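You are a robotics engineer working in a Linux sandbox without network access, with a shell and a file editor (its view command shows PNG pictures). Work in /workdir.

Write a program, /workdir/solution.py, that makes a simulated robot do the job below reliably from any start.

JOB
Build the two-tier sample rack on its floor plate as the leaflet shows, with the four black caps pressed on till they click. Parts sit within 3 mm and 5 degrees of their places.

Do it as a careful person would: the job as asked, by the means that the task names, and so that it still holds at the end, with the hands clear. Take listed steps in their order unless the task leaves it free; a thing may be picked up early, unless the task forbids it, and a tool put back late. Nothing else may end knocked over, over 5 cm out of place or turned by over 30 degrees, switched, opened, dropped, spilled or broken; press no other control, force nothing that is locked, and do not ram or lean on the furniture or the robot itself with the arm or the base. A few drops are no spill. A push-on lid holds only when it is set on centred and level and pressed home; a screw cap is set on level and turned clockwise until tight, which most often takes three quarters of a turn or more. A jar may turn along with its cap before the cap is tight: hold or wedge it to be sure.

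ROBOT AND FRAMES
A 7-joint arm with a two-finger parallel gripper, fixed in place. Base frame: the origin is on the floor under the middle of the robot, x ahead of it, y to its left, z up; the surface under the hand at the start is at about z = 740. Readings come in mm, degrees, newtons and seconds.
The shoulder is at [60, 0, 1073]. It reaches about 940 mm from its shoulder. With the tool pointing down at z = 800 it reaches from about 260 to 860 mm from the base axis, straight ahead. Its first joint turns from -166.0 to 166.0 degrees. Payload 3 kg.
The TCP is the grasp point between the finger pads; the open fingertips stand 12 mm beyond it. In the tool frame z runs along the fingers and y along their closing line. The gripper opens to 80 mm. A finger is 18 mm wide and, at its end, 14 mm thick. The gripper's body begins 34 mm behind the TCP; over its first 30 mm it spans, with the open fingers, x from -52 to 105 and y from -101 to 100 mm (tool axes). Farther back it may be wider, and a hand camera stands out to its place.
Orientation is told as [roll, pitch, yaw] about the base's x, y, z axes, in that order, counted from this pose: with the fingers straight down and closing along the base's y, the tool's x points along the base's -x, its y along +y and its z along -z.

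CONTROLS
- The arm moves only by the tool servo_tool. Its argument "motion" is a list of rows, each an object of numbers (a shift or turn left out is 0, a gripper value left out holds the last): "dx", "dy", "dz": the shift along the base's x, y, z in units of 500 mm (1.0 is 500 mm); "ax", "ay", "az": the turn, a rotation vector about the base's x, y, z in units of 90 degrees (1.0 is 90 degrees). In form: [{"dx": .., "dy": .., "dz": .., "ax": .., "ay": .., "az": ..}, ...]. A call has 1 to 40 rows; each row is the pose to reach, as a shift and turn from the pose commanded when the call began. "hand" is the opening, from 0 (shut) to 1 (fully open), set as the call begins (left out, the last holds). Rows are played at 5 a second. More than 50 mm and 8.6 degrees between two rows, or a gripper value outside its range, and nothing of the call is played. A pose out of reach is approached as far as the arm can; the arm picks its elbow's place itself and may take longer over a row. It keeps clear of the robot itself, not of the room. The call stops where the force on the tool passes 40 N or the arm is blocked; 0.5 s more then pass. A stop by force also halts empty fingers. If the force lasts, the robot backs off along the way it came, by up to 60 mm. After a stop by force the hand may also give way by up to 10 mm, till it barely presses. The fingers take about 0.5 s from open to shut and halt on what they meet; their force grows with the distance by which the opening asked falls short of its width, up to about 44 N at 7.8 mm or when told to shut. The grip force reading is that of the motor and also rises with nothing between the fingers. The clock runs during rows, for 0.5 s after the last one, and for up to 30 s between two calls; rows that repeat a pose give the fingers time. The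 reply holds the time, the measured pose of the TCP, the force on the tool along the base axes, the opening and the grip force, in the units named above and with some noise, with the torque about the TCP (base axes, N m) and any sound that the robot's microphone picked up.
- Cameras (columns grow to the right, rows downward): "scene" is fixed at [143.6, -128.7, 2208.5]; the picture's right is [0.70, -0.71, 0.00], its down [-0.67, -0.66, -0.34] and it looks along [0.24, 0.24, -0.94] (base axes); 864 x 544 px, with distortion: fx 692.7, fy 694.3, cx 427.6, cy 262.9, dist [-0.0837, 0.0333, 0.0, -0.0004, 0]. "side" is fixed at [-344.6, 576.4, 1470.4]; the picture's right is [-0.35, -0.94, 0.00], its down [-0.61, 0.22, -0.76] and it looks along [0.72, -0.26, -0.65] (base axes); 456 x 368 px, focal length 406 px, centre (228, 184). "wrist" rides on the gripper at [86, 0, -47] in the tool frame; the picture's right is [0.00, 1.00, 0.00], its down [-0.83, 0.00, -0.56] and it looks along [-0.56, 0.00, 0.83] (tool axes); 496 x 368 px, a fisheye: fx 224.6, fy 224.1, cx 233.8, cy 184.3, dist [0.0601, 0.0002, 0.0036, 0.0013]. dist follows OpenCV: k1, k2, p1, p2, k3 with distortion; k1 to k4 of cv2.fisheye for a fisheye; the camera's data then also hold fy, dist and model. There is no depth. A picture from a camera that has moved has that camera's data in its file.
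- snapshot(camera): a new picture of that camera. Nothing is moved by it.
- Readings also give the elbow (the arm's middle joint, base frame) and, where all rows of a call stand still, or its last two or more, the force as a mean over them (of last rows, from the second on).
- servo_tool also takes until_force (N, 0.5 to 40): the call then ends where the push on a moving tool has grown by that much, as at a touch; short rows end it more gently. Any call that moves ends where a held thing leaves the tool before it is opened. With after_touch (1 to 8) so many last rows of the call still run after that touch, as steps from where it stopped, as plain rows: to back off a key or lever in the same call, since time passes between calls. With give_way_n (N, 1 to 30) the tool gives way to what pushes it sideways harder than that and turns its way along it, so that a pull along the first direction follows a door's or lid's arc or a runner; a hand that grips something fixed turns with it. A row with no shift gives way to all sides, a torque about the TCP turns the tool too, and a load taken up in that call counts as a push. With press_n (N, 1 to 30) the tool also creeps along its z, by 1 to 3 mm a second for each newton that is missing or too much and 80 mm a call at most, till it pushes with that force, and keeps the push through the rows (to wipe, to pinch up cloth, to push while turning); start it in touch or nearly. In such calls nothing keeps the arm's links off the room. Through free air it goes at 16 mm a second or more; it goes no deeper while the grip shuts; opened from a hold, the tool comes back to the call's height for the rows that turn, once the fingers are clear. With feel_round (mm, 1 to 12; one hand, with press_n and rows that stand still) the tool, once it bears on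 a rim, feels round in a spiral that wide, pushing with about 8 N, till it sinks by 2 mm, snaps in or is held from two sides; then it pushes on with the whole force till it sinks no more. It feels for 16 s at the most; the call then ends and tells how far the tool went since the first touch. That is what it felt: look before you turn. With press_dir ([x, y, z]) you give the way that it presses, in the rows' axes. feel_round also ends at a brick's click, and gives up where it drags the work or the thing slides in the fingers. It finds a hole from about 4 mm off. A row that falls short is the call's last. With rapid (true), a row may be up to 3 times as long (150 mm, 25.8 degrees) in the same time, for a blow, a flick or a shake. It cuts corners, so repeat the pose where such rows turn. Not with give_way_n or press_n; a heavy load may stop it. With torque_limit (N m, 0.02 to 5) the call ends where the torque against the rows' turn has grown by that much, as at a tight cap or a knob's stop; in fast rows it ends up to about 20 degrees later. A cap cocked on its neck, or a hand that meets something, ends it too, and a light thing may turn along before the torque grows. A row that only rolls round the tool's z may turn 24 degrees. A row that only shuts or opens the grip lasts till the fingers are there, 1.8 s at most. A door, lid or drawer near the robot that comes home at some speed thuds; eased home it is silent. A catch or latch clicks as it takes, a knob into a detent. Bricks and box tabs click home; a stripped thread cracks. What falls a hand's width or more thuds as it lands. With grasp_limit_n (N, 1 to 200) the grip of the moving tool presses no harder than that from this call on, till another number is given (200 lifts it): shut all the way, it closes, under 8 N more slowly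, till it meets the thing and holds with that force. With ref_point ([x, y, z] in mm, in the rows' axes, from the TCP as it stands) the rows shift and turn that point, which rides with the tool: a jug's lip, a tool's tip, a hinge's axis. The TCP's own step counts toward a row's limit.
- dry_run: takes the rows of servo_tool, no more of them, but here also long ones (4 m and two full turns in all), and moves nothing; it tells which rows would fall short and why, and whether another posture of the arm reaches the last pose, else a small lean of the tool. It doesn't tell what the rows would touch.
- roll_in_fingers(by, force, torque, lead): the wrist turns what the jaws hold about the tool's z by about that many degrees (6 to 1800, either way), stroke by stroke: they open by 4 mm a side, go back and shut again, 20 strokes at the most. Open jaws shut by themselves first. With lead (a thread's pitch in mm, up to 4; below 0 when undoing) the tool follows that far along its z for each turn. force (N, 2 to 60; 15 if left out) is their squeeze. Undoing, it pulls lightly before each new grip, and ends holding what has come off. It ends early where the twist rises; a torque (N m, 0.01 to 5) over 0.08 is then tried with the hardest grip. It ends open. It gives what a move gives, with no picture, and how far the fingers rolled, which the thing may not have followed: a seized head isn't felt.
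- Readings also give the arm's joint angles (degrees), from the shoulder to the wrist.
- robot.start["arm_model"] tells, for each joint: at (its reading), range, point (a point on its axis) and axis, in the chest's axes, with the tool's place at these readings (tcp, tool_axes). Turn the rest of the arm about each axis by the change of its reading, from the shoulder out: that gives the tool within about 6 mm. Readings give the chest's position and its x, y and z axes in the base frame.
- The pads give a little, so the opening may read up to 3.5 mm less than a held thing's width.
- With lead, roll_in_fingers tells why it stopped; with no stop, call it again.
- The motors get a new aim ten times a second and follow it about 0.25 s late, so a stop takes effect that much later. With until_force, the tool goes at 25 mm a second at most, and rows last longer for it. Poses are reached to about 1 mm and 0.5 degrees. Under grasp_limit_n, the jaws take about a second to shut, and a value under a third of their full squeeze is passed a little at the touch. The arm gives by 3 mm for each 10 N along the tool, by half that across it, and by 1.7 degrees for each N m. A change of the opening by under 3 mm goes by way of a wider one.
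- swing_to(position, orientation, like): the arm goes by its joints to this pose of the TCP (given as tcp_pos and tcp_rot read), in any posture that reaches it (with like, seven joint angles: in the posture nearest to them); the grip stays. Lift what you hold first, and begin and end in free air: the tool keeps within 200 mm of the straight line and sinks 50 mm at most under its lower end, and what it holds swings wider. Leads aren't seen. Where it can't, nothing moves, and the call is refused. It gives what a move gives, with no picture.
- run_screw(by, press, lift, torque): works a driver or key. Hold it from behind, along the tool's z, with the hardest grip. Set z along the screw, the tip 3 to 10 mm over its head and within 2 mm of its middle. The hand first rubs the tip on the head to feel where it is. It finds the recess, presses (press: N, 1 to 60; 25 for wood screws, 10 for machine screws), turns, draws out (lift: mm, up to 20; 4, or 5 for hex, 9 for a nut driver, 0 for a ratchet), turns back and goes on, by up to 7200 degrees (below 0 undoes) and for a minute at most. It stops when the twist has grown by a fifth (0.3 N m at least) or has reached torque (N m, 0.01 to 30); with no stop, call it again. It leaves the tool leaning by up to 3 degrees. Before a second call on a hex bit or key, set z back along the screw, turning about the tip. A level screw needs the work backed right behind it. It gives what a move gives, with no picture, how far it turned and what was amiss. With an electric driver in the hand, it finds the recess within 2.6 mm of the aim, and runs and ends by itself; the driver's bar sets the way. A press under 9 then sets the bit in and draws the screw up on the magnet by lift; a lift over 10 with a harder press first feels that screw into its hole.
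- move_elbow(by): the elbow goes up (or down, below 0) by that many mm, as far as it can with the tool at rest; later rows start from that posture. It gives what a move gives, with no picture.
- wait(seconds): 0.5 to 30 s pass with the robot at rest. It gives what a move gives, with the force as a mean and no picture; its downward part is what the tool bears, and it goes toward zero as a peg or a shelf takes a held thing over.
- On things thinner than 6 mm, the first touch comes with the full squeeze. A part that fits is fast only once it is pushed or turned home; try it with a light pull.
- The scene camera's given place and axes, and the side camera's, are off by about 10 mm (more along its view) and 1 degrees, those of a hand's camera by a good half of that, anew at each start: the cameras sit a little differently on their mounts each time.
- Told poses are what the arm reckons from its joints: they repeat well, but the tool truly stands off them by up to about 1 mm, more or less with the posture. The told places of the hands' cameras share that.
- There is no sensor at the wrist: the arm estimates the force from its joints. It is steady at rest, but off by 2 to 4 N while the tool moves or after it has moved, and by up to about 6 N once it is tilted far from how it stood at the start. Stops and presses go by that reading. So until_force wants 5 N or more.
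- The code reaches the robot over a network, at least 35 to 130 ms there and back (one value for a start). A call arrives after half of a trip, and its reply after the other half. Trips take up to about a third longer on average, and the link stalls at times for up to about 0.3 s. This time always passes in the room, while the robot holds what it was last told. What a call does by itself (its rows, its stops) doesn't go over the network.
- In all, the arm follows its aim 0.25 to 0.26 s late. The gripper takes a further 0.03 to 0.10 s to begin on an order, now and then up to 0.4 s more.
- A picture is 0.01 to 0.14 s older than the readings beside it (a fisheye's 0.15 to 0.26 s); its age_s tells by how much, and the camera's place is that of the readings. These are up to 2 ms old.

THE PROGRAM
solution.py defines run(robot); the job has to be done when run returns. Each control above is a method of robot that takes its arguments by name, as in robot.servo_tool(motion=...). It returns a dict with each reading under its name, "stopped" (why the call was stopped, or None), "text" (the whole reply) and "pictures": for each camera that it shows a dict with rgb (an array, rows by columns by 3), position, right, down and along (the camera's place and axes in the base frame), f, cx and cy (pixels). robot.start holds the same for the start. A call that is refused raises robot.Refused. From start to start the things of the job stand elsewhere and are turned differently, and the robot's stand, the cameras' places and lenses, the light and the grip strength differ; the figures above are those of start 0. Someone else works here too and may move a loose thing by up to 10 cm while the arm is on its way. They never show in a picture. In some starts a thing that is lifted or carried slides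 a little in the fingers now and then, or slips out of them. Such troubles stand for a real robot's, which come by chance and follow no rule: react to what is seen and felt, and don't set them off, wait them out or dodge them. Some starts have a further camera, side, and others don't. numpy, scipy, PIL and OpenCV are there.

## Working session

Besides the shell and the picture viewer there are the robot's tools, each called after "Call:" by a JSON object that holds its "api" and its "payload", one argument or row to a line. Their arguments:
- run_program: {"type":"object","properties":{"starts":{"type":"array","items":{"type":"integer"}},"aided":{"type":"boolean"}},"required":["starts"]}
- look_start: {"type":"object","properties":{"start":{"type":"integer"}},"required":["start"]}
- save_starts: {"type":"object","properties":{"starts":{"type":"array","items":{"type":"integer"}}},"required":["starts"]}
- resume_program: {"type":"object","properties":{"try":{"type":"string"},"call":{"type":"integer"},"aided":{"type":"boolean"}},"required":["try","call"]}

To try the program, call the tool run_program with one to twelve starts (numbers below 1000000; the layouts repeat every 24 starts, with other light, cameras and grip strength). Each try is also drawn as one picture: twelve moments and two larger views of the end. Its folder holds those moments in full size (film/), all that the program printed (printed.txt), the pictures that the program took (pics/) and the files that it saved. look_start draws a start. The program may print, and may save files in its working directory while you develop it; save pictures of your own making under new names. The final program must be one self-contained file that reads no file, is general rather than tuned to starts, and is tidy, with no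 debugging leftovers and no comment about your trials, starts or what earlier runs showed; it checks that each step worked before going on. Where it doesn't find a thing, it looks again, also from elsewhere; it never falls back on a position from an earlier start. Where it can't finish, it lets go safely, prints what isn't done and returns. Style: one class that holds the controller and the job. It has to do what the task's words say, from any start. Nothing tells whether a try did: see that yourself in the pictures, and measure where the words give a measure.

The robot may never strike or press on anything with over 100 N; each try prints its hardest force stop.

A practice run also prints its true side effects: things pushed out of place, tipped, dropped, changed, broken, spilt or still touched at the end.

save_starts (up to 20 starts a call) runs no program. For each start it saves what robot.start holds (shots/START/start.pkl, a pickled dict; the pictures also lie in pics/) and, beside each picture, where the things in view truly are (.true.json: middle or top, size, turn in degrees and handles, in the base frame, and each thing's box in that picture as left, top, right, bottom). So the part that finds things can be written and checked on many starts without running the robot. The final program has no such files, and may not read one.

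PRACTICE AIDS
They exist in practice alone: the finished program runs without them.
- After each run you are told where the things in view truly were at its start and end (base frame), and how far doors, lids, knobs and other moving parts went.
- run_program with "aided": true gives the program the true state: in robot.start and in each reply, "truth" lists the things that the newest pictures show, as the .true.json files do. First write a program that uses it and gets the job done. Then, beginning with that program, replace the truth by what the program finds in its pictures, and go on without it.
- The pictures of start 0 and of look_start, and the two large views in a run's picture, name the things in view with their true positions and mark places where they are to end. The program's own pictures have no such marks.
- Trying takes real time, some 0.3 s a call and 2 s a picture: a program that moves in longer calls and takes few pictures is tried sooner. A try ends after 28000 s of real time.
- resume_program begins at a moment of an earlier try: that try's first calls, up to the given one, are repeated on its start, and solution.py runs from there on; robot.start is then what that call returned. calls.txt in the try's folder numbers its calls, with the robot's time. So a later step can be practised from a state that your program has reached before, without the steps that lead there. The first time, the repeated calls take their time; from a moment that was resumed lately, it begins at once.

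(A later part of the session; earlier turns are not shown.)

```bash
cd /workdir && cat src/h_job.py
```

```text
# ---------------------------------------------------------------- the job

ROW_KEYS = 'dx', 'dy', 'dz', 'ax', 'ay', 'az'
# How far over its place a part hangs clear of the rack, and where it enters its guides.
CLEAR = {'bollard': 40, 'frame': 35, 'beam': 62, 'bar': 50, 'cap': 35}
ENTRY = {'bollard': 27, 'frame': 23, 'beam': 35, 'bar': 17, 'cap': 23}


class RackBuilder:
    """Drives the arm and builds the rack. A step that goes wrong raises RuntimeError and is tried anew."""

    def __init__(self, robot):
        self.robot, self.reading = robot, robot.start
        picture = robot.start['pictures']['wrist']
        self.lens, self.mount = make_lens(picture), np.eye(4)
        self.camera = inverse(self.tool) @ camera_pose(picture)
        self.things, self.plate, self.bench, self.clutter = [], None, None, None
        self.held, self.in_hand, self.grip_width = None, None, 0.0
        self.last_spot = None

    def log(self, *words):  # DEV
        print('%4.0f' % self.reading['time'], *[np.round(w, 2 if np.ndim(w) == 0 else 1).tolist() if isinstance(w, (float, np.ndarray, np.floating)) else w for w in words], file=LOG, flush=True)  # DEV

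    # ------------------------------------------------------------ moving

    @property
    def tool(self):
        return tool_pose(self.reading)

    def servo(self, steps, **options):
        """Plays rows, each a shift and a turn from where the tool is."""
        rows = [dict(zip(ROW_KEYS, map(float, np.divide(step, (500, 500, 500, 90, 90, 90))))) for step in steps]
        self.reading = self.robot.servo_tool(motion=rows, **options)
        dev_reading(self, options)  # DEV
        if self.held and self.reading['width'] < self.grip_width - 5:
            kind = self.held.kind
            self.last_spot = (self.tool @ self.in_hand)[:3, 3]
            self.forget(self.held)
            self.held = None
            raise RuntimeError(f'a {kind} slipped out of the fingers')

    def move(self, poses, stride=45, rest=2, **options):
        """Goes through these poses. False where a touch stopped it."""
        while poses:
            start = self.tool
            poses = spaced(start, poses, stride)
            count = next((n for n, pose in enumerate(poses) if n == 38 or norm(turn_between(start, pose)) > 150), len(poses))
            batch, poses = poses[:count], poses[count:]
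            batch += [] if poses else batch[-1:] * rest
            self.servo([np.r_[pose[:3, 3] - start[:3, 3], turn_between(start, pose)] for pose in batch], **options)
            if self.reading['stopped']:
                return False
            if 'out of reach' in self.reading['text'] and (norm(self.tool[:3, 3] - batch[-1][:3, 3]) > 3
                                                           or norm(turn_between(self.tool, batch[-1])) > 2):
                raise RuntimeError('a pose was out of reach')
        return True

    def set_hand(self, opening):
        self.servo([np.zeros(6)] * 3, hand=float(opening / 80))

    def carried(self):
        """Points of the open hand and of what it holds, in the tool frame."""
        points = hand_shape(80).points[::3]
        return np.vstack([points, apply(self.in_hand, SHAPES[self.held.kind].points[::3])]) if self.held else points

    def raised(self, pose):
        """The pose, lifted clear of everything and brought within reach."""
        heights = height_map(self.things, self.held)
        for _ in range(2):
            pose = shift(0, 0, lift_needed(heights, into_reach(pose), self.carried())) @ pose
        return into_reach(pose)

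    def way_to(self, goal):
        return route(self.tool, goal, height_map(self.things, self.held), self.carried())

    def travel(self, goal, **options):
        if not self.move(self.way_to(goal), **options):
            self.last_spot = self.tool[:3, 3]
            raise RuntimeError('the hand was stopped on its way')

    def reaches(self, poses):
        """Whether the arm can go through these poses from where it is."""
        steps = [np.r_[(pose[:3, 3] - self.tool[:3, 3]) / 500, turn_between(self.tool, pose) / 90] for pose in poses]
        return 'would fall short' not in self.robot.dry_run(motion=[dict(zip(ROW_KEYS, map(float, s))) for s in steps])

    def right_elbow(self):
        """Near its base the arm swings its elbow aside; this brings it back on top."""
        if abs(self.reading['joint angles'][2]) > 40:
            bearing, yaw = polar(self.tool)[[1, 5]]
            yaw = np.clip(yaw, MID_YAW - 110, MID_YAW + 110)
            self.travel(from_polar(400, bearing, 1090, yaw=yaw))
            self.reading = self.robot.swing_to(position=self.reading['tcp_pos'], orientation=self.reading['tcp_rot'],
                                               like=[float(bearing), -25, 0, 140, 0, 65, float(-yaw)])
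            self.log('swung', self.reading['joint angles'])  # DEV

    # ------------------------------------------------------------ seeing

    def bodies(self, *without):
        return [(SHAPES[thing.kind], thing.pose) for thing in self.things if all(thing is not other for other in without)]

    def loose(self, *kinds):
        return [thing for thing in self.things if thing.kind in (kinds or KIT) and thing.place is None]

    def rack(self):
        return [thing for thing in self.things if thing.place is not None]

    def add(self, kind, pose, place=None):
        self.things.append(SimpleNamespace(kind=kind, pose=pose, place=place))
        return self.things[-1]

    def forget(self, thing):
        self.things = [other for other in self.things if other is not thing]

    def look(self, margin=5):
        picture = self.robot.snapshot(camera='wrist')['pictures']['wrist']
        pose = camera_pose(picture) @ self.mount
        if self.held:
            self.held.pose = self.tool @ self.in_hand
        dev_picture(self, picture)  # DEV
        return make_view(picture, self.lens, pose, clear_of_hand(self.lens, self.camera @ self.mount, self.reading['width'], margin))

    def look_from(self, poses, margin=5):
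        views = []
        for pose in poses:
            self.travel(self.raised(pose), hand=1.0)
            views.append(self.look(margin))
        return views

    def overview(self, bearing, margin=5):
        """Pictures of the whole bench, from higher than anything on it."""
        return self.look_from([from_polar(390, bearing + side, 1040, 0, 10) for side in (56, 28, 0, -28, -56)]
                              + [from_polar(620, bearing + side, 1050, -10, 3, 70) for side in (-62, -36, -10, 16, 42)], margin)

    def survey(self):
        """Finds the plate, checks the camera's mount against it, and then finds everything else."""
        lenses = [(picture, make_lens(picture)) for picture in self.robot.start['pictures'].values()]
        rough = find_board([make_view(picture, lens, camera_pose(picture), lens.field) for picture, lens in lenses],
                           'plate', (400, 0), 700)[:3, 3]
        views = self.overview(heading(rough - SHOULDER), 14)
        self.lens.bench = bench_tone([view.rgb for view in views])
        for view in views:
            view.colours = classify(view.rgb, self.lens.bench)
        self.things = []
        self.plate = self.add('plate', find_board(views, 'plate', rough, 400), np.eye(4))
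        middle = self.plate.pose[:3, 3]
        leaflet = self.add('leaflet', find_board(views, 'leaflet', middle, 600))
        views += self.look_from([viewpoint(self.camera, middle, *place) for place in (
            (90, 56, 290), (165, 75, 270), (80, 80, 235), (0, 50, 280), (0, 82, 230), (-85, 60, 290))], 14)
        change, (self.plate.pose,) = fit_mount(views, [(SHAPES['plate'], label_forward(views, self.plate.pose))],
                                               (14, 10, 6, 4, 3, 2, 2, 2))
        self.mount = self.mount @ change
        self.log('mount', self.mount[:3, 3], turn_between(np.eye(4), self.mount), 'plate', self.plate.pose[:3, 3], heading(self.plate.pose[:3, 0]))  # DEV
        if fit(views, SHAPES['plate'], self.plate.pose, LEVEL, reaches=())[1] < SURE['plate']:
            raise RuntimeError('the floor plate was not found')
        for thing in leaflet, self.add('holder', find_board(views, 'holder', middle, 600)):
            thing.pose = fit(views, SHAPES[thing.kind], thing.pose, LEVEL, self.bodies(thing), (10, 6, 4, 3, 2))[0]
        self.bench = find_bench(views, middle)
        self.find_missing(views, middle, 720, 148)
        self.clutter = find_clutter(views, self.bench, self.bodies())

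    def missing(self):
        counts = {kind: count - sum(thing.kind == kind for thing in self.things) for kind, count in KIT.items()}
        return {kind: count for kind, count in counts.items() if count}

    def find_missing(self, views, centre, radius, height):
        if self.missing():
            space = carve(views, centre, radius, height, self.bench)
            for thing in self.things:
                clear_space(space, thing.kind, thing.pose)
            for kind, count in self.missing().items():
                for pose in find(views, space, kind, count, self.bodies()):
                    self.add(kind, pose)
                    if radius < 700 or tilt(pose) > 15: self.log('found', kind, pose[:3, 3], tilt(pose))  # DEV
        self.log('missing', self.missing())  # DEV

    def refit(self, views, thing):
        """Updates a loose part's pose. False where the views don't show it there."""
        shape, others = SHAPES[thing.kind], self.bodies(thing)
        slack = LEVEL if abs(thing.pose[2, :3]).max() > 0.99999 else (4, 4, 1, 1, 1, 3)
        reaches = (12, 8, 5, 3, 2) if len(views) == 1 else (6, 4, 3, 2)
        pose, quality = fit(views, shape, thing.pose, slack, others, reaches)
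        if len(views) == 1 or quality < SURE[thing.kind]: self.log('refit', thing.kind, pose[:3, 3], 'by', pose_gap(thing.kind, pose, thing.pose), 'q', quality)  # DEV
        if quality > 0.85 * SURE[thing.kind]:
            thing.pose = pose
        return quality > 0.85 * SURE[thing.kind]

    def refit_rack(self, views):
        """Updates the pose of the plate and all that stands on it. False where the views don't show it there."""
        rack = self.rack()
        move, quality = fit_group(views, [(SHAPES[thing.kind], thing.pose) for thing in rack], LEVEL, self.bodies(*rack),
                                  (8, 4, 2), np.eye(3), self.plate.pose[:3, 3])
        self.log('rack by', apply(move, self.plate.pose[:3, 3]) - self.plate.pose[:3, 3], heading(move[:3, 0]), 'q', quality)  # DEV
        if quality > 0.85 * SURE['plate']:
            for thing in rack:
                thing.pose = move @ thing.pose
        return quality > 0.85 * SURE['plate']

    def refit_held(self, view, slack):
        """Updates the pose of the part in the fingers."""
        pose, quality = fit([view], SHAPES[self.held.kind], self.held.pose, slack, self.bodies(self.held),
                            (12, 8, 5, 3, 2), self.tool[:3, :3], self.tool[:3, 3])
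        change = inverse(self.tool) @ pose @ inverse(self.in_hand)  # DEV
        self.log('in hand by', change[:3, 3], turn_between(np.eye(4), change), 'q', quality)  # DEV
        self.held.pose, self.in_hand = pose, inverse(self.tool) @ pose
        return quality

    def look_around(self, spot):
        """Looks anew at all that lies round a spot, and at the whole bench if a part is still missing then."""
        spot = np.r_[spot[:2], BENCH_Z + 10]
        views = self.look_from([viewpoint(self.camera, spot, *place) for place in (
            (-85, 62, 280), (0, 80, 260), (0, 55, 280), (85, 62, 280), (165, 70, 270))])
        self.refit_rack(views)
        for thing in self.loose():
            if norm(thing.pose[:2, 3] - spot[:2]) < 200 and not self.refit(views, thing):
                self.forget(thing)
        self.find_missing(views, spot, 300, 260)

    def look_everywhere(self, aside):
        views = self.overview(heading(self.plate.pose[:3, 3] - SHOULDER) + aside)
        for thing in self.loose():
            if not self.refit(views, thing):
                self.forget(thing)
        self.find_missing(views, self.plate.pose[:3, 3], 720, 148)

    # ------------------------------------------------------------ handling

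    def pick(self, plan):
        """Takes a part as planned, after a look that it still lies there."""
        thing, grasp = plan.thing, plan.grasp
        on_part = inverse(thing.pose) @ plan.start @ grasp.pose
        self.last_spot = thing.pose[:3, 3]
        self.log('PICK', thing.kind, polar(thing.pose @ on_part), 'grasp', grasp.pose[:3, 3], 'open', plan.opening, 'cost', plan.cost)  # DEV
        self.travel(self.raised(thing.pose @ on_part @ shift(0, 0, -80)), hand=1.0)
        if not self.refit([self.look()], thing):
            raise RuntimeError(f'a {thing.kind} is not where it was')
        tool = thing.pose @ on_part
        if hand_room(tool, plan.opening, self.bodies(thing), -tool[:3, 2]) < 1:
            raise RuntimeError(f'there is no room to take a {thing.kind}')
        way = [into_reach(tool @ shift(0, 0, -80)), tool @ shift(0, 0, -25), tool]
        if not self.move(way, 5, hand=float(plan.opening / 80), until_force=10):
            raise RuntimeError(f'the hand met something beside a {thing.kind}')
        self.set_hand(0)
        self.log('width', self.reading['width'], 'off', apply(inverse(tool), self.tool[:3, 3]), self.reading['contact_force'])  # DEV
        if not -3.5 < self.reading['width'] - grasp.width < 2:
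            self.set_hand(plan.opening)
            raise RuntimeError(f'the fingers missed a {thing.kind}')
        self.held, self.grip_width = thing, self.reading['width']
        self.in_hand = shift(*apply(inverse(self.tool), tool[:3, 3]) * (1, 0, 1)) @ inverse(grasp.pose)
        self.refit_held(self.look(2), (3, 1, 0.1, 0.3, 0.3, 1))
        if not self.move([shift(0, 0, 25) @ self.tool], 8, 0):
            raise RuntimeError(f'a {thing.kind} is caught')

    def holding_at(self, pose, height=0.0):
        """The tool pose that holds the part this high over a pose."""
        return shift(0, 0, height) @ pose @ inverse(self.in_hand)

    def height_over(self, pose):
        return (self.tool @ self.in_hand)[2, 3] - pose[2, 3]

    def let_go(self):
        """Opens the fingers a little and draws them off the part."""
        thing, self.held = self.held, None
        thing.pose = self.tool @ self.in_hand
        self.set_hand(self.grip_width + RELEASE)
        self.move([self.tool @ shift(0, 0, -30), into_reach(self.tool @ shift(0, 0, -70))], 15)
        return thing

    def set_down(self, pose):
        """Sets the held part on the bench."""
        self.travel(self.raised(self.holding_at(pose, 40)))
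        self.refit_held(self.look(2), (4, 0.5, 4, 0.3, 8, 0.3))
        self.last_spot = pose[:3, 3]
        if self.move([self.holding_at(pose, 30), self.holding_at(pose, 6)], 5, 0, until_force=8):
            self.move([self.holding_at(pose, -3)], 1.5, 0, until_force=5)
        self.log('set down at', self.height_over(pose), self.reading['contact_force'])  # DEV
        self.let_go().pose = pose

    def insert(self, place):
        """Sets the held part into a place on the plate."""
        kind = self.held.kind
        self.travel(self.holding_at(self.plate.pose @ place, CLEAR[kind]))
        self.last_spot = (self.plate.pose @ place)[:3, 3]
        for _ in range(3):
            view, before = self.look(2), self.tool
            self.refit_held(view, (3, 0.5, 1, 0.3, 3, 0.3))
            if not self.refit_rack([view]):
                raise RuntimeError('the rack is not where it was')
            target = self.plate.pose @ place
            self.move([self.holding_at(target, CLEAR[kind])], 10)
            if norm(self.tool[:3, 3] - before[:3, 3]) < 2.5 and norm(turn_between(before, self.tool)) < 1.5:
                break
        if self.move([self.holding_at(target, ENTRY[kind])], 5, until_force=8):
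            self.log('entry off', apply(inverse(target) @ self.tool @ self.in_hand, (0, 0, 0)))  # DEV
            self.move([self.holding_at(target, -3)], 2, 0, until_force=9)
        self.log('seat', apply(inverse(target) @ self.tool @ self.in_hand, (0, 0, 0)), self.reading['contact_force'])  # DEV
        if self.height_over(target) > (7 if kind == 'cap' else 2.5):
            self.servo([np.zeros(6)] * 3, press_n=12, feel_round=4, press_dir=[0, 0, -1])
            self.log('felt', apply(inverse(target) @ self.tool @ self.in_hand, (0, 0, 0)), self.reading['contact_force'])  # DEV
        if self.height_over(target) > (7 if kind == 'cap' else 2.5):
            raise RuntimeError(f'a {kind} did not go home')
        if kind == 'cap':
            self.servo([np.zeros(6)] * 10, press_n=30, press_dir=[0, 0, -1])
            self.log('pressed', apply(inverse(target) @ self.tool @ self.in_hand, (0, 0, 0)), self.reading['contact_force'])  # DEV
        if self.reading['contact_force'][2] > 6:
            self.servo([(0, 0, 0.3 * (self.reading['contact_force'][2] - 4), 0, 0, 0)])
        thing = self.let_go()
        self.set_hand(80)
        view = self.look()
        thing.pose, quality = fit([view], SHAPES[kind], target, (2, 2, 2, 2, 2, 2), self.bodies(thing), (8, 5, 3, 2))
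        self.log('PLACED', kind, (inverse(target) @ thing.pose)[:3, 3], turn_between(np.eye(4), inverse(target) @ thing.pose), 'q', quality)  # DEV
        if quality < 0.85 * SURE[kind] or pose_gap(kind, thing.pose, target) > 5:
            raise RuntimeError(f'a {kind} does not sit in its place')
        thing.place, thing.pose = place, target

    def free_spots(self, thing):
        """The places on the bench where a part would lie most freely and within easy reach."""
        taken = [apply(other.pose, SHAPES[other.kind].points[::4]) for other in self.things if other is not thing]
        tall = [apply(other.pose, SHAPES[other.kind].points[::4]) for other in self.things
                if other is not thing and other.kind in ('plate', 'frame', 'leaflet')]
        spots = ground_grid(self.plate.pose[:3, 3], 640, BENCH_Z)[::4, ::4].reshape(-1, 3)
        size, radius = SHAPES[thing.kind].radius, norm(spots[:, :2] - SHOULDER[:2])
        room = np.min([cKDTree(np.vstack(taken + [self.clutter])[:, :2]).query(spots[:, :2])[0] - max(size, 35),
                       cKDTree(np.vstack(tall)[:, :2]).query(spots[:, :2])[0] - 130,
                       inside_by(self.bench, spots) - size - 10, radius - 330, 700 - radius], axis=0)
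        return spots[room.argmax()], room.max()

    def put_aside(self, thing):
        """Moves a part to a free spot, and stands it up if it lies. False where the hand can't get at it."""
        spot, room = self.free_spots(thing)
        self.log('aside', thing.kind, spot, room)  # DEV
        targets = [shift(*spot) @ turn(0, 0, yaw) for yaw in range(0, 360, 30)]
        plan = next(plan_transfers(thing, targets, self.bodies(thing), False), None)
        if plan:
            self.pick(plan)
            self.set_down(plan.end)
        return plan is not None

    def unblock(self, thing):
        """Puts aside a loose part that keeps the hand from this one. False where there is none."""
        targets = [shift(*self.free_spots(thing)[0]) @ turn(0, 0, yaw) for yaw in range(0, 360, 30)]
        choices = []
        for plan in islice(plan_transfers(thing, targets, self.bodies(*self.loose()), False), 0, 400, 20):
            tool = plan.start @ plan.grasp.pose
            choices.append([other for other in self.loose() if other is not thing and hand_room(
                tool, plan.opening, [(SHAPES[other.kind], other.pose)], -tool[:3, 2]) < 4])
        return any(self.put_aside(other) for other in min(choices, key=len, default=[]))

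    def drag(self, thing):
        """Draws a flat part toward easy reach under the tips of the shut fingers. False where they can't get there."""
        shape = SHAPES[thing.kind]
        top = np.r_[apply(thing.pose, shape.middle)[:2], apply(thing.pose, shape.corners[:12])[:, 2].max()]
        radius, bearing = norm(top[:2] - SHOULDER[:2]), heading(top - SHOULDER)
        goal = np.clip(radius, 290, 770)
        if abs(goal - radius) < 5 or top[2] > BENCH_Z + 32:
            return False
        for lean, yaw in product((20, 28, 36, 44), (180, 150, 0) if goal < radius else (0, 30, -30, 180)):
            tool = from_polar(radius, bearing, top[2], 0, lean * np.sign(goal - radius), yaw)
            tips = apply(tool, box((-9, 9), (-14, 14), [12]))
            tool = shift(*top - tips[tips[:, 2] < tips[:, 2].min() + 1].mean(0)) @ tool
            if strain(tool) < np.inf and hand_room(tool, 0, self.bodies(thing), np.array([0, 0, 1])) > 3:
                break
        else:
            return False
        self.last_spot = top
        self.log('DRAG', thing.kind, polar(tool))  # DEV
        on_part = inverse(thing.pose) @ tool
        self.travel(self.raised(tool @ shift(0, 0, -80)), hand=1.0)
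        if not self.refit([self.look()], thing):
            raise RuntimeError(f'a {thing.kind} is not where it was')
        tool = thing.pose @ on_part
        self.move([shift(0, 0, 25) @ tool, shift(0, 0, 6) @ tool], 5, 0, hand=0.0, until_force=8)
        self.move([shift(0, 0, -4) @ tool], 2, 0, until_force=5)
        before, pull = self.tool[:3, 3], np.r_[unit(top[:2] - SHOULDER[:2]) * (goal - radius), 0, 0, 0, 0]
        self.servo(np.linspace(0 * pull, pull, 21), press_n=7, press_dir=[0, 0, -1])
        thing.pose = shift(*(self.tool[:3, 3] - before)[:2]) @ thing.pose
        self.move([shift(0, 0, 40) @ self.tool], 10, 0)
        self.look_around(thing.pose[:3, 3])
        return True

    # ------------------------------------------------------------ the steps

    def rack_distance(self, thing):
        """How far a part's middle lies outside the plate's outline."""
        local = apply(inverse(self.plate.pose) @ thing.pose, SHAPES[thing.kind].middle)
        return norm(np.maximum(abs(local[:2] - (0, RACK_Y)) - (POST_X, POST_Y), 0))

    def make_room(self, kind, place):
        """Puts aside what lies on the plate, and what a frame in this place would shut in."""
        fixed = self.bodies(*self.loose()) + [(SHAPES[kind], self.plate.pose @ place)]
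        for thing in sorted(self.loose(), key=self.rack_distance):
            local = apply(inverse(self.plate.pose) @ thing.pose, SHAPES[thing.kind].points)
            in_the_way = (abs(local[:, :2]) < (130, 82)).all(1).any()
            if kind == 'frame' and thing.kind != 'frame' and self.rack_distance(thing) < 180:
                targets = [shift(*self.free_spots(thing)[0]) @ turn(0, 0, yaw) for yaw in range(0, 360, 60)]
                plan = next(plan_transfers(thing, targets, fixed, True), None)
                in_the_way |= (plan is None or plan.cost > 2) and next(plan_transfers(thing, targets, [], True), None) is not None
            if in_the_way:
                self.put_aside(thing)

    def choose(self, kind, place):
        """The plan for the next part of a kind. Those that lean or lie near the rack go first."""
        plans = []
        for thing in sorted(self.loose(kind), key=lambda thing: (not 15 < tilt(thing.pose) < 60, self.rack_distance(thing))):
            plan = next(plan_transfers(thing, like_poses(kind, self.plate.pose @ place), self.bodies(thing), True), None)
            if plan and plan.cost < 2:
                return plan
            plans += [plan] if plan else []
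        return min(plans, key=lambda plan: plan.cost, default=None)

    def fill(self, kind, place):
        """Brings a part of this kind into its place on the plate."""
        self.right_elbow()
        self.make_room(kind, place)
        for aside in (0, 12, -12):
            if not self.loose(kind):
                self.look_everywhere(aside)
        for _ in range(6):
            plan = self.choose(kind, place)
            if plan:
                place = inverse(self.plate.pose) @ plan.end
                self.pick(plan)
                return self.insert(place)
            if not any(help(thing) for help in (self.drag, self.put_aside, self.unblock) for thing in self.loose(kind)):
                break
        raise RuntimeError(f'no {kind} can be got at')

    def recover(self):
        """Frees the hand and looks at where the trouble was."""
        if self.held:
            self.move([shift(0, 0, 40) @ self.tool], 5, 0)
            spot, _ = self.free_spots(self.held)
            trouble = self.last_spot
            self.set_down(min((shift(*spot) @ turn(0, 0, yaw) for yaw in range(0, 360, 30)),
                              key=lambda pose: strain(self.holding_at(pose))))
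            self.last_spot = trouble
        else:
            self.move([into_reach(self.tool @ shift(0, 0, -40))], 10, 0)
        self.move([self.raised(self.tool)], 20, 0)
        if self.last_spot is not None:
            self.look_around(self.last_spot)

    def build(self):
        self.survey()
        for kind, places in rack_steps():
            for place in places:
                for attempt in range(4):
                    try:
                        if attempt:
                            self.recover()
                        self.fill(kind, place)
                        break
                    except RuntimeError as trouble:
                        print(f'Trying again: {trouble}.')
                        self.log('TROUBLE', str(trouble))  # DEV
                else:
                    print(f'Not done: {kind}')
                    return
        self.look_from([viewpoint(self.camera, self.plate.pose[:3, 3] + (0, 0, 130), side, 50, 260) for side in (-60, 0, 60)])
        print('The rack is built.')


def run(robot):
    try:  # DEV
      RackBuilder(robot).build()
    finally:  # DEV
      dev_save()  # DEV
```

```bash
cd /workdir && cat src/a_geom.py src/b_parts.py src/c_view.py src/d_colour.py src/e_fit.py
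```

```text
"""Builds the two-tier sample rack on its floor plate.

Parts are found by fitting their shapes to pictures of the wrist camera. Lengths are in mm,
angles in degrees, and poses are 4 x 4 matrices in the base frame unless told otherwise.
"""
import heapq
from functools import lru_cache
from itertools import islice, product
from types import SimpleNamespace

import cv2
import numpy as np
from scipy import ndimage
from scipy.spatial import ConvexHull, cKDTree
from scipy.spatial.transform import Rotation


# ---------------------------------------------------------------- poses

def shift(x=0.0, y=0.0, z=0.0):
    pose = np.eye(4)
    pose[:3, 3] = x, y, z
    return pose


def turn(x=0.0, y=0.0, z=0.0):
    """The pose that turns by this rotation vector."""
    pose = np.eye(4)
    pose[:3, :3] = cv2.Rodrigues(np.radians([x, y, z]).astype(float))[0]
    return pose


def inverse(pose):
    out = np.eye(4)
    out[:3, :3] = pose[:3, :3].T
    out[:3, 3] = -pose[:3, 3] @ pose[:3, :3]
    return out


def apply(pose, points):
    return np.asarray(points) @ pose[:3, :3].T + pose[:3, 3]


def nudge(pose, step, pivot):
    """The pose shifted by step[:3] and turned by step[3:] about the pivot."""
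    return shift(*(pivot + step[:3])) @ turn(*step[3:]) @ shift(*-pivot) @ pose


def turn_between(start, end):
    """The rotation vector that takes one pose's axes to the other's."""
    return Rotation.from_matrix(end[:3, :3] @ start[:3, :3].T).as_rotvec(degrees=True)


def heading(vector):
    return np.degrees(np.arctan2(vector[1], vector[0]))


def tilt(pose):
    return np.degrees(np.arccos(np.clip(pose[2, 2], -1, 1)))


def wrap(angle, middle=0.0):
    return (angle - middle + 180) % 360 - 180 + middle


def norm(vectors):
    return np.linalg.norm(vectors, axis=-1)


def unit(vectors):
    return vectors / (norm(vectors)[..., None] + 1e-12)


# ---------------------------------------------------------------- shapes

def block(x, y, *sections):
    """Corners of a stack of rectangles (z, half x, half y) centred on x, y."""
    return np.array([(x + i * half_x, y + j * half_y, z) for z, half_x, half_y in sections
                     for i in (-1, 1) for j in (-1, 1)], float)


def box(x, y, z):
    return np.array(list(product(x, y, z)), float)


def rod(x, y, *sections, sides=20):
    """Corners of a stack of circles (z, radius) centred on x, y."""
    angles = np.arange(sides) * 2 * np.pi / sides
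    return np.array([(x + r * np.cos(a), y + r * np.sin(a), z) for z, r in sections for a in angles])


def make_shape(pieces, spacing=2.5):
    """A union of convex pieces (colour, corners): their planes, and points along their edges."""
    planes, samples = [], []
    for number, (_, corners) in enumerate(pieces):
        hull = ConvexHull(corners)
        planes.append(np.unique(hull.equations.round(4), axis=0))
        normals = hull.equations[:, :3]
        for i, k in product(range(len(normals)), range(3)):
            j = hull.neighbors[i, k]
            if j > i and normals[i] @ normals[j] < 0.9999:
                a, b = corners[np.delete(hull.simplices[i], k)]
                count = max(1, round(norm(b - a) / spacing))
                samples += [np.r_[a + (b - a) * (n + 0.5) / count, unit(b - a), normals[i], normals[j], number]
                            for n in range(count)]
    samples = np.array(samples)
    corners = np.vstack([piece[1] for piece in pieces])
    middle = (corners.min(0) + corners.max(0)) / 2
    return SimpleNamespace(
        planes=np.vstack(planes), firsts=np.cumsum([0] + [len(p) for p in planes[:-1]]),
        colours=np.array([piece[0] for piece in pieces]), corners=corners, middle=middle,
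        radius=norm(corners - middle).max(), points=samples[:, :3], along=samples[:, 3:6],
        faces=(samples[:, 6:9], samples[:, 9:12]), piece=samples[:, 12].astype(int))


def distance(shape, points):
    """About how far points, given in the shape's frame, lie outside it."""
    heights = shape.planes[:, :3] @ points.T + shape.planes[:, 3:]
    return np.maximum.reduceat(heights, shape.firsts).min(0)


def cast(shape, pose, eye, rays):
    """How far unit rays from the eye go till they meet the shape, and the colour they meet."""
    back = inverse(pose)
    eye, rays = apply(back, eye), rays @ pose[:3, :3]
    depth, colour = np.full(len(rays), np.inf), np.full(len(rays), -1)
    to_middle = shape.middle - eye
    near = to_middle @ to_middle - np.maximum(rays @ to_middle, 0) ** 2 < shape.radius ** 2
    if near.any():
        slope = shape.planes[:, :3] @ rays[near].T
        reach = -(shape.planes[:, :3] @ eye + shape.planes[:, 3])[:, None] / (slope + 1e-12)
        enter = np.maximum.reduceat(np.where(slope < 0, reach, 0), shape.firsts)
        leave = np.minimum.reduceat(np.where(slope < 0, np.inf, reach), shape.firsts)
        enter[(enter >= leave) | (enter <= 0)] = np.inf
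        depth[near] = enter.min(0)
        colour[near] = np.where(np.isfinite(depth[near]), shape.colours[enter.argmin(0)], -1)
    return depth, colour


def cast_all(bodies, eye, rays):
    """Like cast, for the nearest of several bodies (shape, pose)."""
    depth, colour = np.full(len(rays), np.inf), np.full(len(rays), -1)
    for shape, pose in bodies:
        own_depth, own_colour = cast(shape, pose, eye, rays)
        colour = np.where(own_depth < depth, own_colour, colour)
        depth = np.minimum(depth, own_depth)
    return depth, colour


# ---------------------------------------------------------------- the kit and the hand

BENCH, BLUE, ORANGE, YELLOW, BLACK, GREY, SLATE, WHITE, WOOD, STEEL = range(10)
BENCH_Z = 740.0
PLATE_TOP, HOLDER_TOP = 11.0, 15.0
POST_X, POST_Y, RACK_Y, PIN_Y = 110.0, 50.0, 10.0, -70.0
TIER, POCKET_FLOOR, SLOT_PITCH = 100.0, 68.0, 58.0
PIN_TOP, SPIGOT_HEIGHT, CAP_HEIGHT = 33.0, 20.0, 22.0


def spigot(x, y, z):
    return STEEL, block(x, y, (z, 6, 6), (z + 14, 6, 6), (z + SPIGOT_HEIGHT, 3.5, 3.5))


def plate_pieces():
    pieces = [(SLATE, box((-140, 140), (-85, 85), (3, PLATE_TOP))),
              (WHITE, box((-56, 56), (-80, -62), (PLATE_TOP, PLATE_TOP + 0.3)))]
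    for x in (-POST_X, POST_X):
        pieces += [spigot(x, RACK_Y + y, PLATE_TOP) for y in (-POST_Y, POST_Y)]
        pieces.append((STEEL, rod(x, PIN_Y, (PLATE_TOP, 5), (PIN_TOP, 5), sides=8)))
    return pieces


def frame_pieces():
    """An end frame stands on z = 0 with its posts along y and its pockets toward +x."""
    brace = apply(shift(0, 0, 56) @ turn(-60.7), rod(0, 0, (-47, 2.5), (47, 2.5), sides=6))
    pieces = [(BLUE, brace)] + [(BLUE, box((-6, 6), (-42, 42), z)) for z in ((16.5, 30.5), (82, 96))]
    for y in (-POST_Y, POST_Y):
        pieces += [(BLUE, block(0, y, (0, 8.8, 8.8), (TIER, 8.8, 8.8))), spigot(0, y, TIER),
                   (BLUE, box((8.5, 22), (y - 9.5, y + 9.5), (65, POCKET_FLOOR)))]
        pieces += [(BLUE, box((8.5, 22), (y + 7 * side, y + 9.5 * side), (67, 79))) for side in (-1, 1)]
    return pieces


def beam_pieces():
    ribs = [slot * SLOT_PITCH + side for slot in (-1, 0, 1) for side in (-17, 17)]
    return [(ORANGE, block(0, 0, (0, 97, 5), (3, 100, 6), (18, 100, 6)))] + [
        (ORANGE, block(x, 0, (17.5, 2, 5), (23, 0.7, 3.5))) for x in ribs]


def bar_pieces():
    return [(GREY, box((-13, 13), (-56, 56), (15.8, 16))), (STEEL, box((-12.9, 12.9), (-55.9, 55.9), (13.5, 15.8))),
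            (STEEL, box((-12, 12), (-42, 42), (0, 13.5)))]


def bollard_pieces():
    bands = [(YELLOW, 0, 12), (BLACK, 12, 18), (YELLOW, 18, 29), (BLACK, 29, 35)]
    return [(colour, rod(0, 0, (low, 10), (high, 10))) for colour, low, high in bands] + [
        (YELLOW, rod(0, 0, (35, 10), (43, 10), (46, 7)))]


def holder_pieces():
    return [(WOOD, box((-120, 120), (-70, 70), (0, HOLDER_TOP)))]


def leaflet_pieces():
    """The leaflet leans back, toward +y, on a prop."""
    return [(WHITE, apply(turn(-30), box((-210, 210), (0, 2), (2, 305)))),
            (STEEL, np.vstack([box((-205, 205), (8, 240), [0]), box((-205, 205), [155], [255])]))]


SHAPES = {
    'plate': make_shape(plate_pieces(), 4), 'frame': make_shape(frame_pieces(), 3),
    'beam': make_shape(beam_pieces(), 2), 'bar': make_shape(bar_pieces(), 2),
    'bollard': make_shape(bollard_pieces(), 2),
    'cap': make_shape([(BLACK, box((-9, 9), (-9, 9), (0, CAP_HEIGHT)))], 1.5),
    'holder': make_shape(holder_pieces(), 4), 'leaflet': make_shape(leaflet_pieces(), 6),
}
KIT = {'frame': 4, 'beam': 4, 'bar': 6, 'bollard': 2, 'cap': 4}
# The turns in which a thing can come to rest; in the first it is upright.
RESTS = {
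    'frame': [turn(), turn(0, -90), turn(0, 79), turn(0, 90), turn(0, 101), turn(0, -79), turn(0, -101),
              turn(9), turn(-9), turn(0, 25), turn(0, -25), turn(90), turn(-90)],
    'beam': [turn(), turn(90)], 'bar': [turn(), turn(0, 90), turn(0, 180)],
    'bollard': [turn(), turn(0, 90), turn(0, 180)], 'cap': [turn(), turn(0, 90)],
}


@lru_cache(maxsize=None)
def hand_shape(opening):
    """The gripper and its camera in the tool frame."""
    pieces = [block(0, 0, (-34, 18, 101), (-70, 28, 104), (-100, 32, 104)), box((-52, -20), (-14, 14), (-100, -38)),
              box((72, 106), (-14, 14), (-75, -42)), box((0, 100), (-8, 8), (-125, -62)),
              box((-25, 25), (-90, 90), (-160, -100)), rod(0, 0, (-100, 50), (-290, 60), sides=8)]
    for side in (-1, 1):
        inner = side * opening / 2
        pieces += [box((-9, 9), (inner, inner + side * 14.5), (-7, 12)),
                   np.vstack([box((-9, 9), (inner + side * 9, inner + side * 15), [-7]),
                              box((-11, 11), (inner + side * 9, inner + side * 26.5), (-34, -26))])]
    return make_shape([(STEEL, piece) for piece in pieces], 6)


# ---------------------------------------------------------------- pictures

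def camera_pose(picture):
    left, _, right = np.linalg.svd(np.array([picture['right'], picture['down'], picture['along']], float).T)
    pose = shift(*picture['position'])
    pose[:3, :3] = left @ right
    return pose


def make_lens(picture):
    """The camera's lens, as a table of the radius in the picture against the angle off its axis."""
    k = np.r_[picture.get('dist', []), np.zeros(5)]
    if picture.get('model') == 'fisheye':
        angles = np.linspace(0, 1.4, 700)
        radii = angles * np.polyval([k[3], k[2], k[1], k[0], 1], angles ** 2)
    else:
        angles = np.linspace(0, 1.0, 700)
        radii = np.tan(angles) * np.polyval([k[4], k[1], k[0], 1], np.tan(angles) ** 2)
    lens = SimpleNamespace(angles=angles, radii=radii, centre=np.array([picture['cx'], picture['cy']]),
                           focal=np.array([picture['f'], picture.get('fy', picture['f'])]))
    flat = (np.dstack(np.indices(picture['rgb'].shape[:2])[::-1]) - lens.centre) / lens.focal
    off_axis = np.interp(norm(flat), radii, angles)
    lens.rays = np.dstack([unit(flat) * np.sin(off_axis)[..., None], np.cos(off_axis)])
    lens.field, lens.bench = off_axis < 1.03, bench_tone([picture['rgb']])
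    return lens


def project(view, points):
    local = (points - view.pose[:3, 3]) @ view.pose[:3, :3]
    across = np.hypot(local[:, 0], local[:, 1]) + 1e-9
    radius = np.interp(np.arctan2(across, local[:, 2]), view.lens.angles, view.lens.radii)
    return local[:, :2] * (radius / across)[:, None] * view.lens.focal + view.lens.centre


def sample(image, pixels):
    """The image's values at these pixels; 0 outside it."""
    count = pixels[..., 0].size
    grid = np.zeros(((count // 256 + 1) * 256, 2), np.float32)
    grid[:count] = pixels.reshape(-1, 2)
    values = cv2.remap(image, grid.reshape(-1, 256, 2), None, cv2.INTER_LINEAR)
    return values.reshape(len(grid), -1)[:count].reshape(pixels.shape[:-1] + image.shape[2:])


def ramp(values, zero, one):
    return np.clip((values - zero) / (one - zero), 0, 1)


def clear_of_hand(lens, camera_in_tool, opening, margin):
    """The pixels that neither the fingers nor the gripper's body cover."""
    rays = lens.rays[::2, ::2]
    depth, _ = cast(hand_shape(round(opening)), inverse(camera_in_tool), np.zeros(3), rays.reshape(-1, 3))
    covered = (np.isfinite(depth) & (depth > 30)).reshape(rays.shape[:2]).astype(np.uint8)
    covered = cv2.resize(covered, lens.field.shape[::-1], interpolation=cv2.INTER_NEAREST)
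    return cv2.dilate(covered, np.ones((2 * margin + 1,) * 2, np.uint8)) == 0


def make_view(picture, lens, pose, clear):
    valid = cv2.erode((lens.field & clear).astype(np.uint8), np.ones((5, 5), np.uint8), borderValue=0)
    rgb = cv2.GaussianBlur(np.asarray(picture['rgb'], np.float32), (0, 0), 0.6)
    return SimpleNamespace(lens=lens, pose=pose, rgb=rgb, valid=valid.astype(np.float32), colours=classify(rgb, lens.bench))


def tones(rgb):
    """Red against green, blue against green, and green, as logarithms."""
    red, green, blue = np.moveaxis(np.log(np.asarray(rgb, np.float32) + 8), -1, 0)
    return np.array([red - green, blue - green, green])


def bench_tone(images):
    """The tones of the bench top, the commonest bright tan in these images: it tells the colour cast."""
    rgb = np.vstack([cv2.blur(np.asarray(image, np.float32), (3, 3))[::3, ::3].reshape(-1, 3) for image in images])
    found = tones(rgb[(rgb[:, 1] > 0.6 * np.percentile(rgb[:, 1], 85)) & (rgb[:, 0] < 250)])
    found = found[:, (found[0] > 0) & (found[0] < 0.4) & (found[1] > -0.7) & (found[1] < -0.24)]
    return np.median(found, axis=1) if found.shape[1] > 200 else np.array([0.17, -0.4, 5.1])


def classify(rgb, bench):
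    """For each colour of the kit, how well each pixel matches it, from 0 to 1."""
    warm, cool, light = tones(rgb) - (bench - (0.17, -0.4, 0)).astype(np.float32)[:, None, None]
    redder, bluer = warm - 0.17 + 0.055 * light, cool + 0.4 - 0.17 * light
    neutral = ramp(cool - warm, -0.42, -0.25) * ramp(cool - warm, 0.15, 0.03)
    match = np.zeros((STEEL,) + light.shape, np.float32)
    match[BLUE] = ramp(cool + 0.3 * warm, 0.1, 0.25)
    match[ORANGE] = ramp(warm + 0.22 * cool, 0.2, 0.32) * ramp(light + warm, -1.9, -1.5)
    match[YELLOW] = ramp(cool + 2 * warm, 0.2, -0.15) * ramp(cool, -0.7, -0.95) * ramp(warm + 0.1 * light, 0.12, 0.22)
    match[BENCH] = ramp(abs(redder), 0.075, 0.04) * ramp(abs(bluer), 0.17, 0.1) * ramp(light, -1.2, -0.7)
    match[WOOD] = ramp(redder, 0.04, 0.08) * ramp(light, -1.5, -1.1) * (1 - match[ORANGE]) * (1 - match[YELLOW])
    match[BLACK] = np.maximum(ramp(light, -0.7, -1.7), neutral * ramp(light, -0.15, -0.4))
    match[BLACK] *= 1 - match[[BLUE, ORANGE, YELLOW]].max(0)
    match[GREY] = ramp(bluer, 0.12, 0.2) * ramp(cool - warm, 0.12, 0.02) * ramp(light, -1.3, -0.6) * ramp(warm, 0.2, 0.1)
    match[WHITE] = ramp(bluer, 0.08, 0.16) * ramp(cool - warm, 0, -0.1) * ramp(light, -1.2, -0.5) * ramp(warm, 0.2, 0.1)
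    match[SLATE] = np.maximum(ramp(cool - warm, -0.1, 0.05) * ramp(light, 0, -0.2), 0.5 * ramp(light, -1.1, -1.6))
    match[SLATE] *= 1 - match[BLUE]
    return match


# ---------------------------------------------------------------- fitting shapes to pictures

LEVEL = (8, 8, 0.01, 0.005, 0.005, 10)


def outline(view, shape, pose, others):
    """The points where the shape's coloured pieces end in this view, unless something hides them."""
    eye, axes = view.pose[:3, 3], pose[:3, :3]
    sight = shape.points - apply(inverse(pose), eye)
    facing = [np.einsum('ij,ij->i', face, sight) for face in shape.faces]
    index = np.flatnonzero((facing[0] * facing[1] < 0) & (shape.colours[shape.piece] != STEEL))
    index = index[sample(view.valid, project(view, apply(pose, shape.points[index]))) > 0.99]
    points, along = apply(pose, shape.points[index]), shape.along[index] @ axes.T
    outward = unit(np.cross(along, points - eye))
    outward *= np.sign(np.einsum('ij,ij->i', outward @ axes, shape.faces[0][index] + shape.faces[1][index]))[:, None]
    colours, depth = shape.colours[shape.piece[index]], norm(points - eye)
    pixel = (depth / view.lens.focal[0])[:, None]
    rays = np.vstack([unit(points + outward * pixel * step - eye) for step in (0.15, 2.5)])
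    met, met_colour = (a.reshape(2, -1) for a in cast_all([(shape, pose)] + others, eye, rays))
    keep = (met > depth - 4).all(0) & (met_colour != colours).all(0)
    points, along, outward = points[keep], along[keep], outward[keep]
    pixels = project(view, points)
    tangents = (project(view, points + 0.1 * along) - pixels) * 10
    normals = unit(tangents[:, ::-1] * (1, -1))
    scale = np.einsum('ij,ij->i', project(view, points + 0.1 * outward) - pixels, normals) * 10
    return SimpleNamespace(points=points, pixels=pixels, normals=normals * np.sign(scale)[:, None],
                           gain=outward * abs(scale)[:, None], colours=colours[keep],
                           share=np.minimum(norm(tangents), 1.5))


def match_edges(view, shape, pose, others, reach):
    """The outline, with the offset (pixels) to the picture's best edge for each point and the trust in it."""
    line = outline(view, shape, pose, others)
    steps = np.arange(-reach - 2, reach + 2.1, 0.5)
    grid = line.pixels[:, None] + line.normals[:, None] * steps[:, None]
    sideways = line.normals[:, None, ::-1] * (1, -1)
    rgb = sum(sample(view.rgb, grid + sideways * k) for k in (-1, 0, 1)) / 3
    own = np.zeros(grid.shape[:2])
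    for colour in set(line.colours):
        own[line.colours == colour] = sample(view.colours[colour], grid[line.colours == colour])
    slope = norm(rgb[:, 4:-2] - rgb[:, 2:-4])
    before, peak, after = slope[:, :-2], slope[:, 1:-1], slope[:, 2:]
    seen = sample(view.valid, grid[:, 4:-4])
    trust = ramp(own[:, :-8] - 0.8 * own[:, 8:], 0.05, 0.5) * ramp(peak, 2, 8) * (peak >= before) * (peak > after) * seen
    best = np.arange(len(grid)), (trust * np.sqrt(peak) * np.exp(-0.7 * (steps[4:-4] / reach) ** 2)).argmax(1)
    fraction = (before[best] - after[best]) / np.minimum(before[best] - 2 * peak[best] + after[best], -1e-6) / 2
    line.offset, line.trust = steps[4:-4][best[1]] + 0.5 * np.clip(fraction, -1, 1), trust[best]
    return line


def edge_rows(line, pivot, axes):
    """How each offset changes with a shift along and a turn about these axes through the pivot."""
    return np.hstack([line.gain @ axes, np.radians(np.cross(line.points - pivot, line.gain) @ axes)])


def solve_edges(rows, lines, reach, drift, slack):
    """The step that best cancels the offsets, ignoring stray edges and keeping drift + step within its slack."""
    offsets = np.concatenate([line.offset for line in lines])
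    trust = np.concatenate([line.trust * line.share for line in lines])
    step, stiffness = np.zeros(rows.shape[1]), 1 / np.square(slack)
    for width in (0.8, 0.4, 0.25, 0.25):
        weighted = rows.T * trust / (1 + ((offsets - rows @ step) / (width * reach)) ** 2) ** 2
        step = np.linalg.solve(weighted @ rows + np.diag(stiffness), weighted @ offsets - stiffness * drift)
    return step


def support(lines):
    """The share of the outlines that lies on edges of the pictures; the worst direction counts extra."""
    share = np.concatenate([line.share for line in lines])
    found = share * np.concatenate([line.trust * ramp(abs(line.offset), 1.8, 0.8) for line in lines])
    overall = found.sum() / (share.sum() + 4)
    facing = (unit(np.vstack([line.gain[:, :2] for line in lines])) @ rod(0, 0, (0, 1), sides=12)[:6, :2].T) ** 4
    return 0.7 * overall + 0.3 * ((found @ facing + 3 * overall) / (share @ facing + 3)).min()


def fit_group(views, bodies, slack, others, reaches, axes, pivot):
    """The common move that puts the bodies' outlines on the views' edges, and their support then.

    slack tells how far they may be expected to shift along and turn about the axes.
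    """
    def match_all(move, reach):
        moved = [(shape, move @ pose) for shape, pose in bodies]
        return [match_edges(view, *body, moved[:number] + moved[number + 1:] + list(others), reach)
                for view in views for number, body in enumerate(moved)]

    move, drift = np.eye(4), np.zeros(6)
    for reach in reaches:
        lines = match_all(move, reach)
        rows = np.vstack([edge_rows(line, pivot + axes @ drift[:3], axes) for line in lines])
        drift += solve_edges(rows, lines, reach, drift, slack)
        move = nudge(np.eye(4), np.r_[axes @ drift[:3], axes @ drift[3:]], pivot)
    return move, support(match_all(move, 2))


def fit(views, shape, start, slack, others=(), reaches=(6, 4, 3, 2, 2), axes=np.eye(3), pivot=None):
    """The pose near start at which the shape's outline lies on the views' edges, and its support."""
    pivot = apply(start, shape.middle) if pivot is None else pivot
    move, quality = fit_group(views, [(shape, start)], slack, others, reaches, axes, pivot)
    return move @ start, quality


def fit_mount(views, bodies, reaches):
    """Fits the camera's error on its mount along with the level poses of the bodies (shape, pose).

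    The views are corrected. Gives the correction and the poses.
    """
    count = len(bodies)
    slack = np.r_[8, 8, 8, 1, 1, 1, np.tile([30, 30, 0.05, 0.01, 0.01, 5], count)]
    drift, correction, bodies = np.zeros(len(slack)), np.eye(4), list(bodies)
    for reach in reaches:
        lines, rows = [], []
        for (number, (shape, pose)), view in product(enumerate(bodies), views):
            lines.append(match_edges(view, shape, pose, bodies[:number] + bodies[number + 1:], reach))
            rows.append(np.zeros((len(lines[-1].points), len(slack))))
            rows[-1][:, :6] = -edge_rows(lines[-1], view.pose[:3, 3], view.pose[:3, :3])
            rows[-1][:, 6 * number + 6:6 * number + 12] = edge_rows(lines[-1], pose[:3, 3], np.eye(3))
        step = solve_edges(np.vstack(rows), lines, reach, drift, slack)
        drift += step
        change = shift(*step[:3]) @ turn(*step[3:6])
        correction = correction @ change
        for view in views:
            view.pose = view.pose @ change
        bodies = [(shape, nudge(pose, own, pose[:3, 3])) for (shape, pose), own in zip(bodies, step[6:].reshape(-1, 6))]
    return correction, [pose for _, pose in bodies]
```

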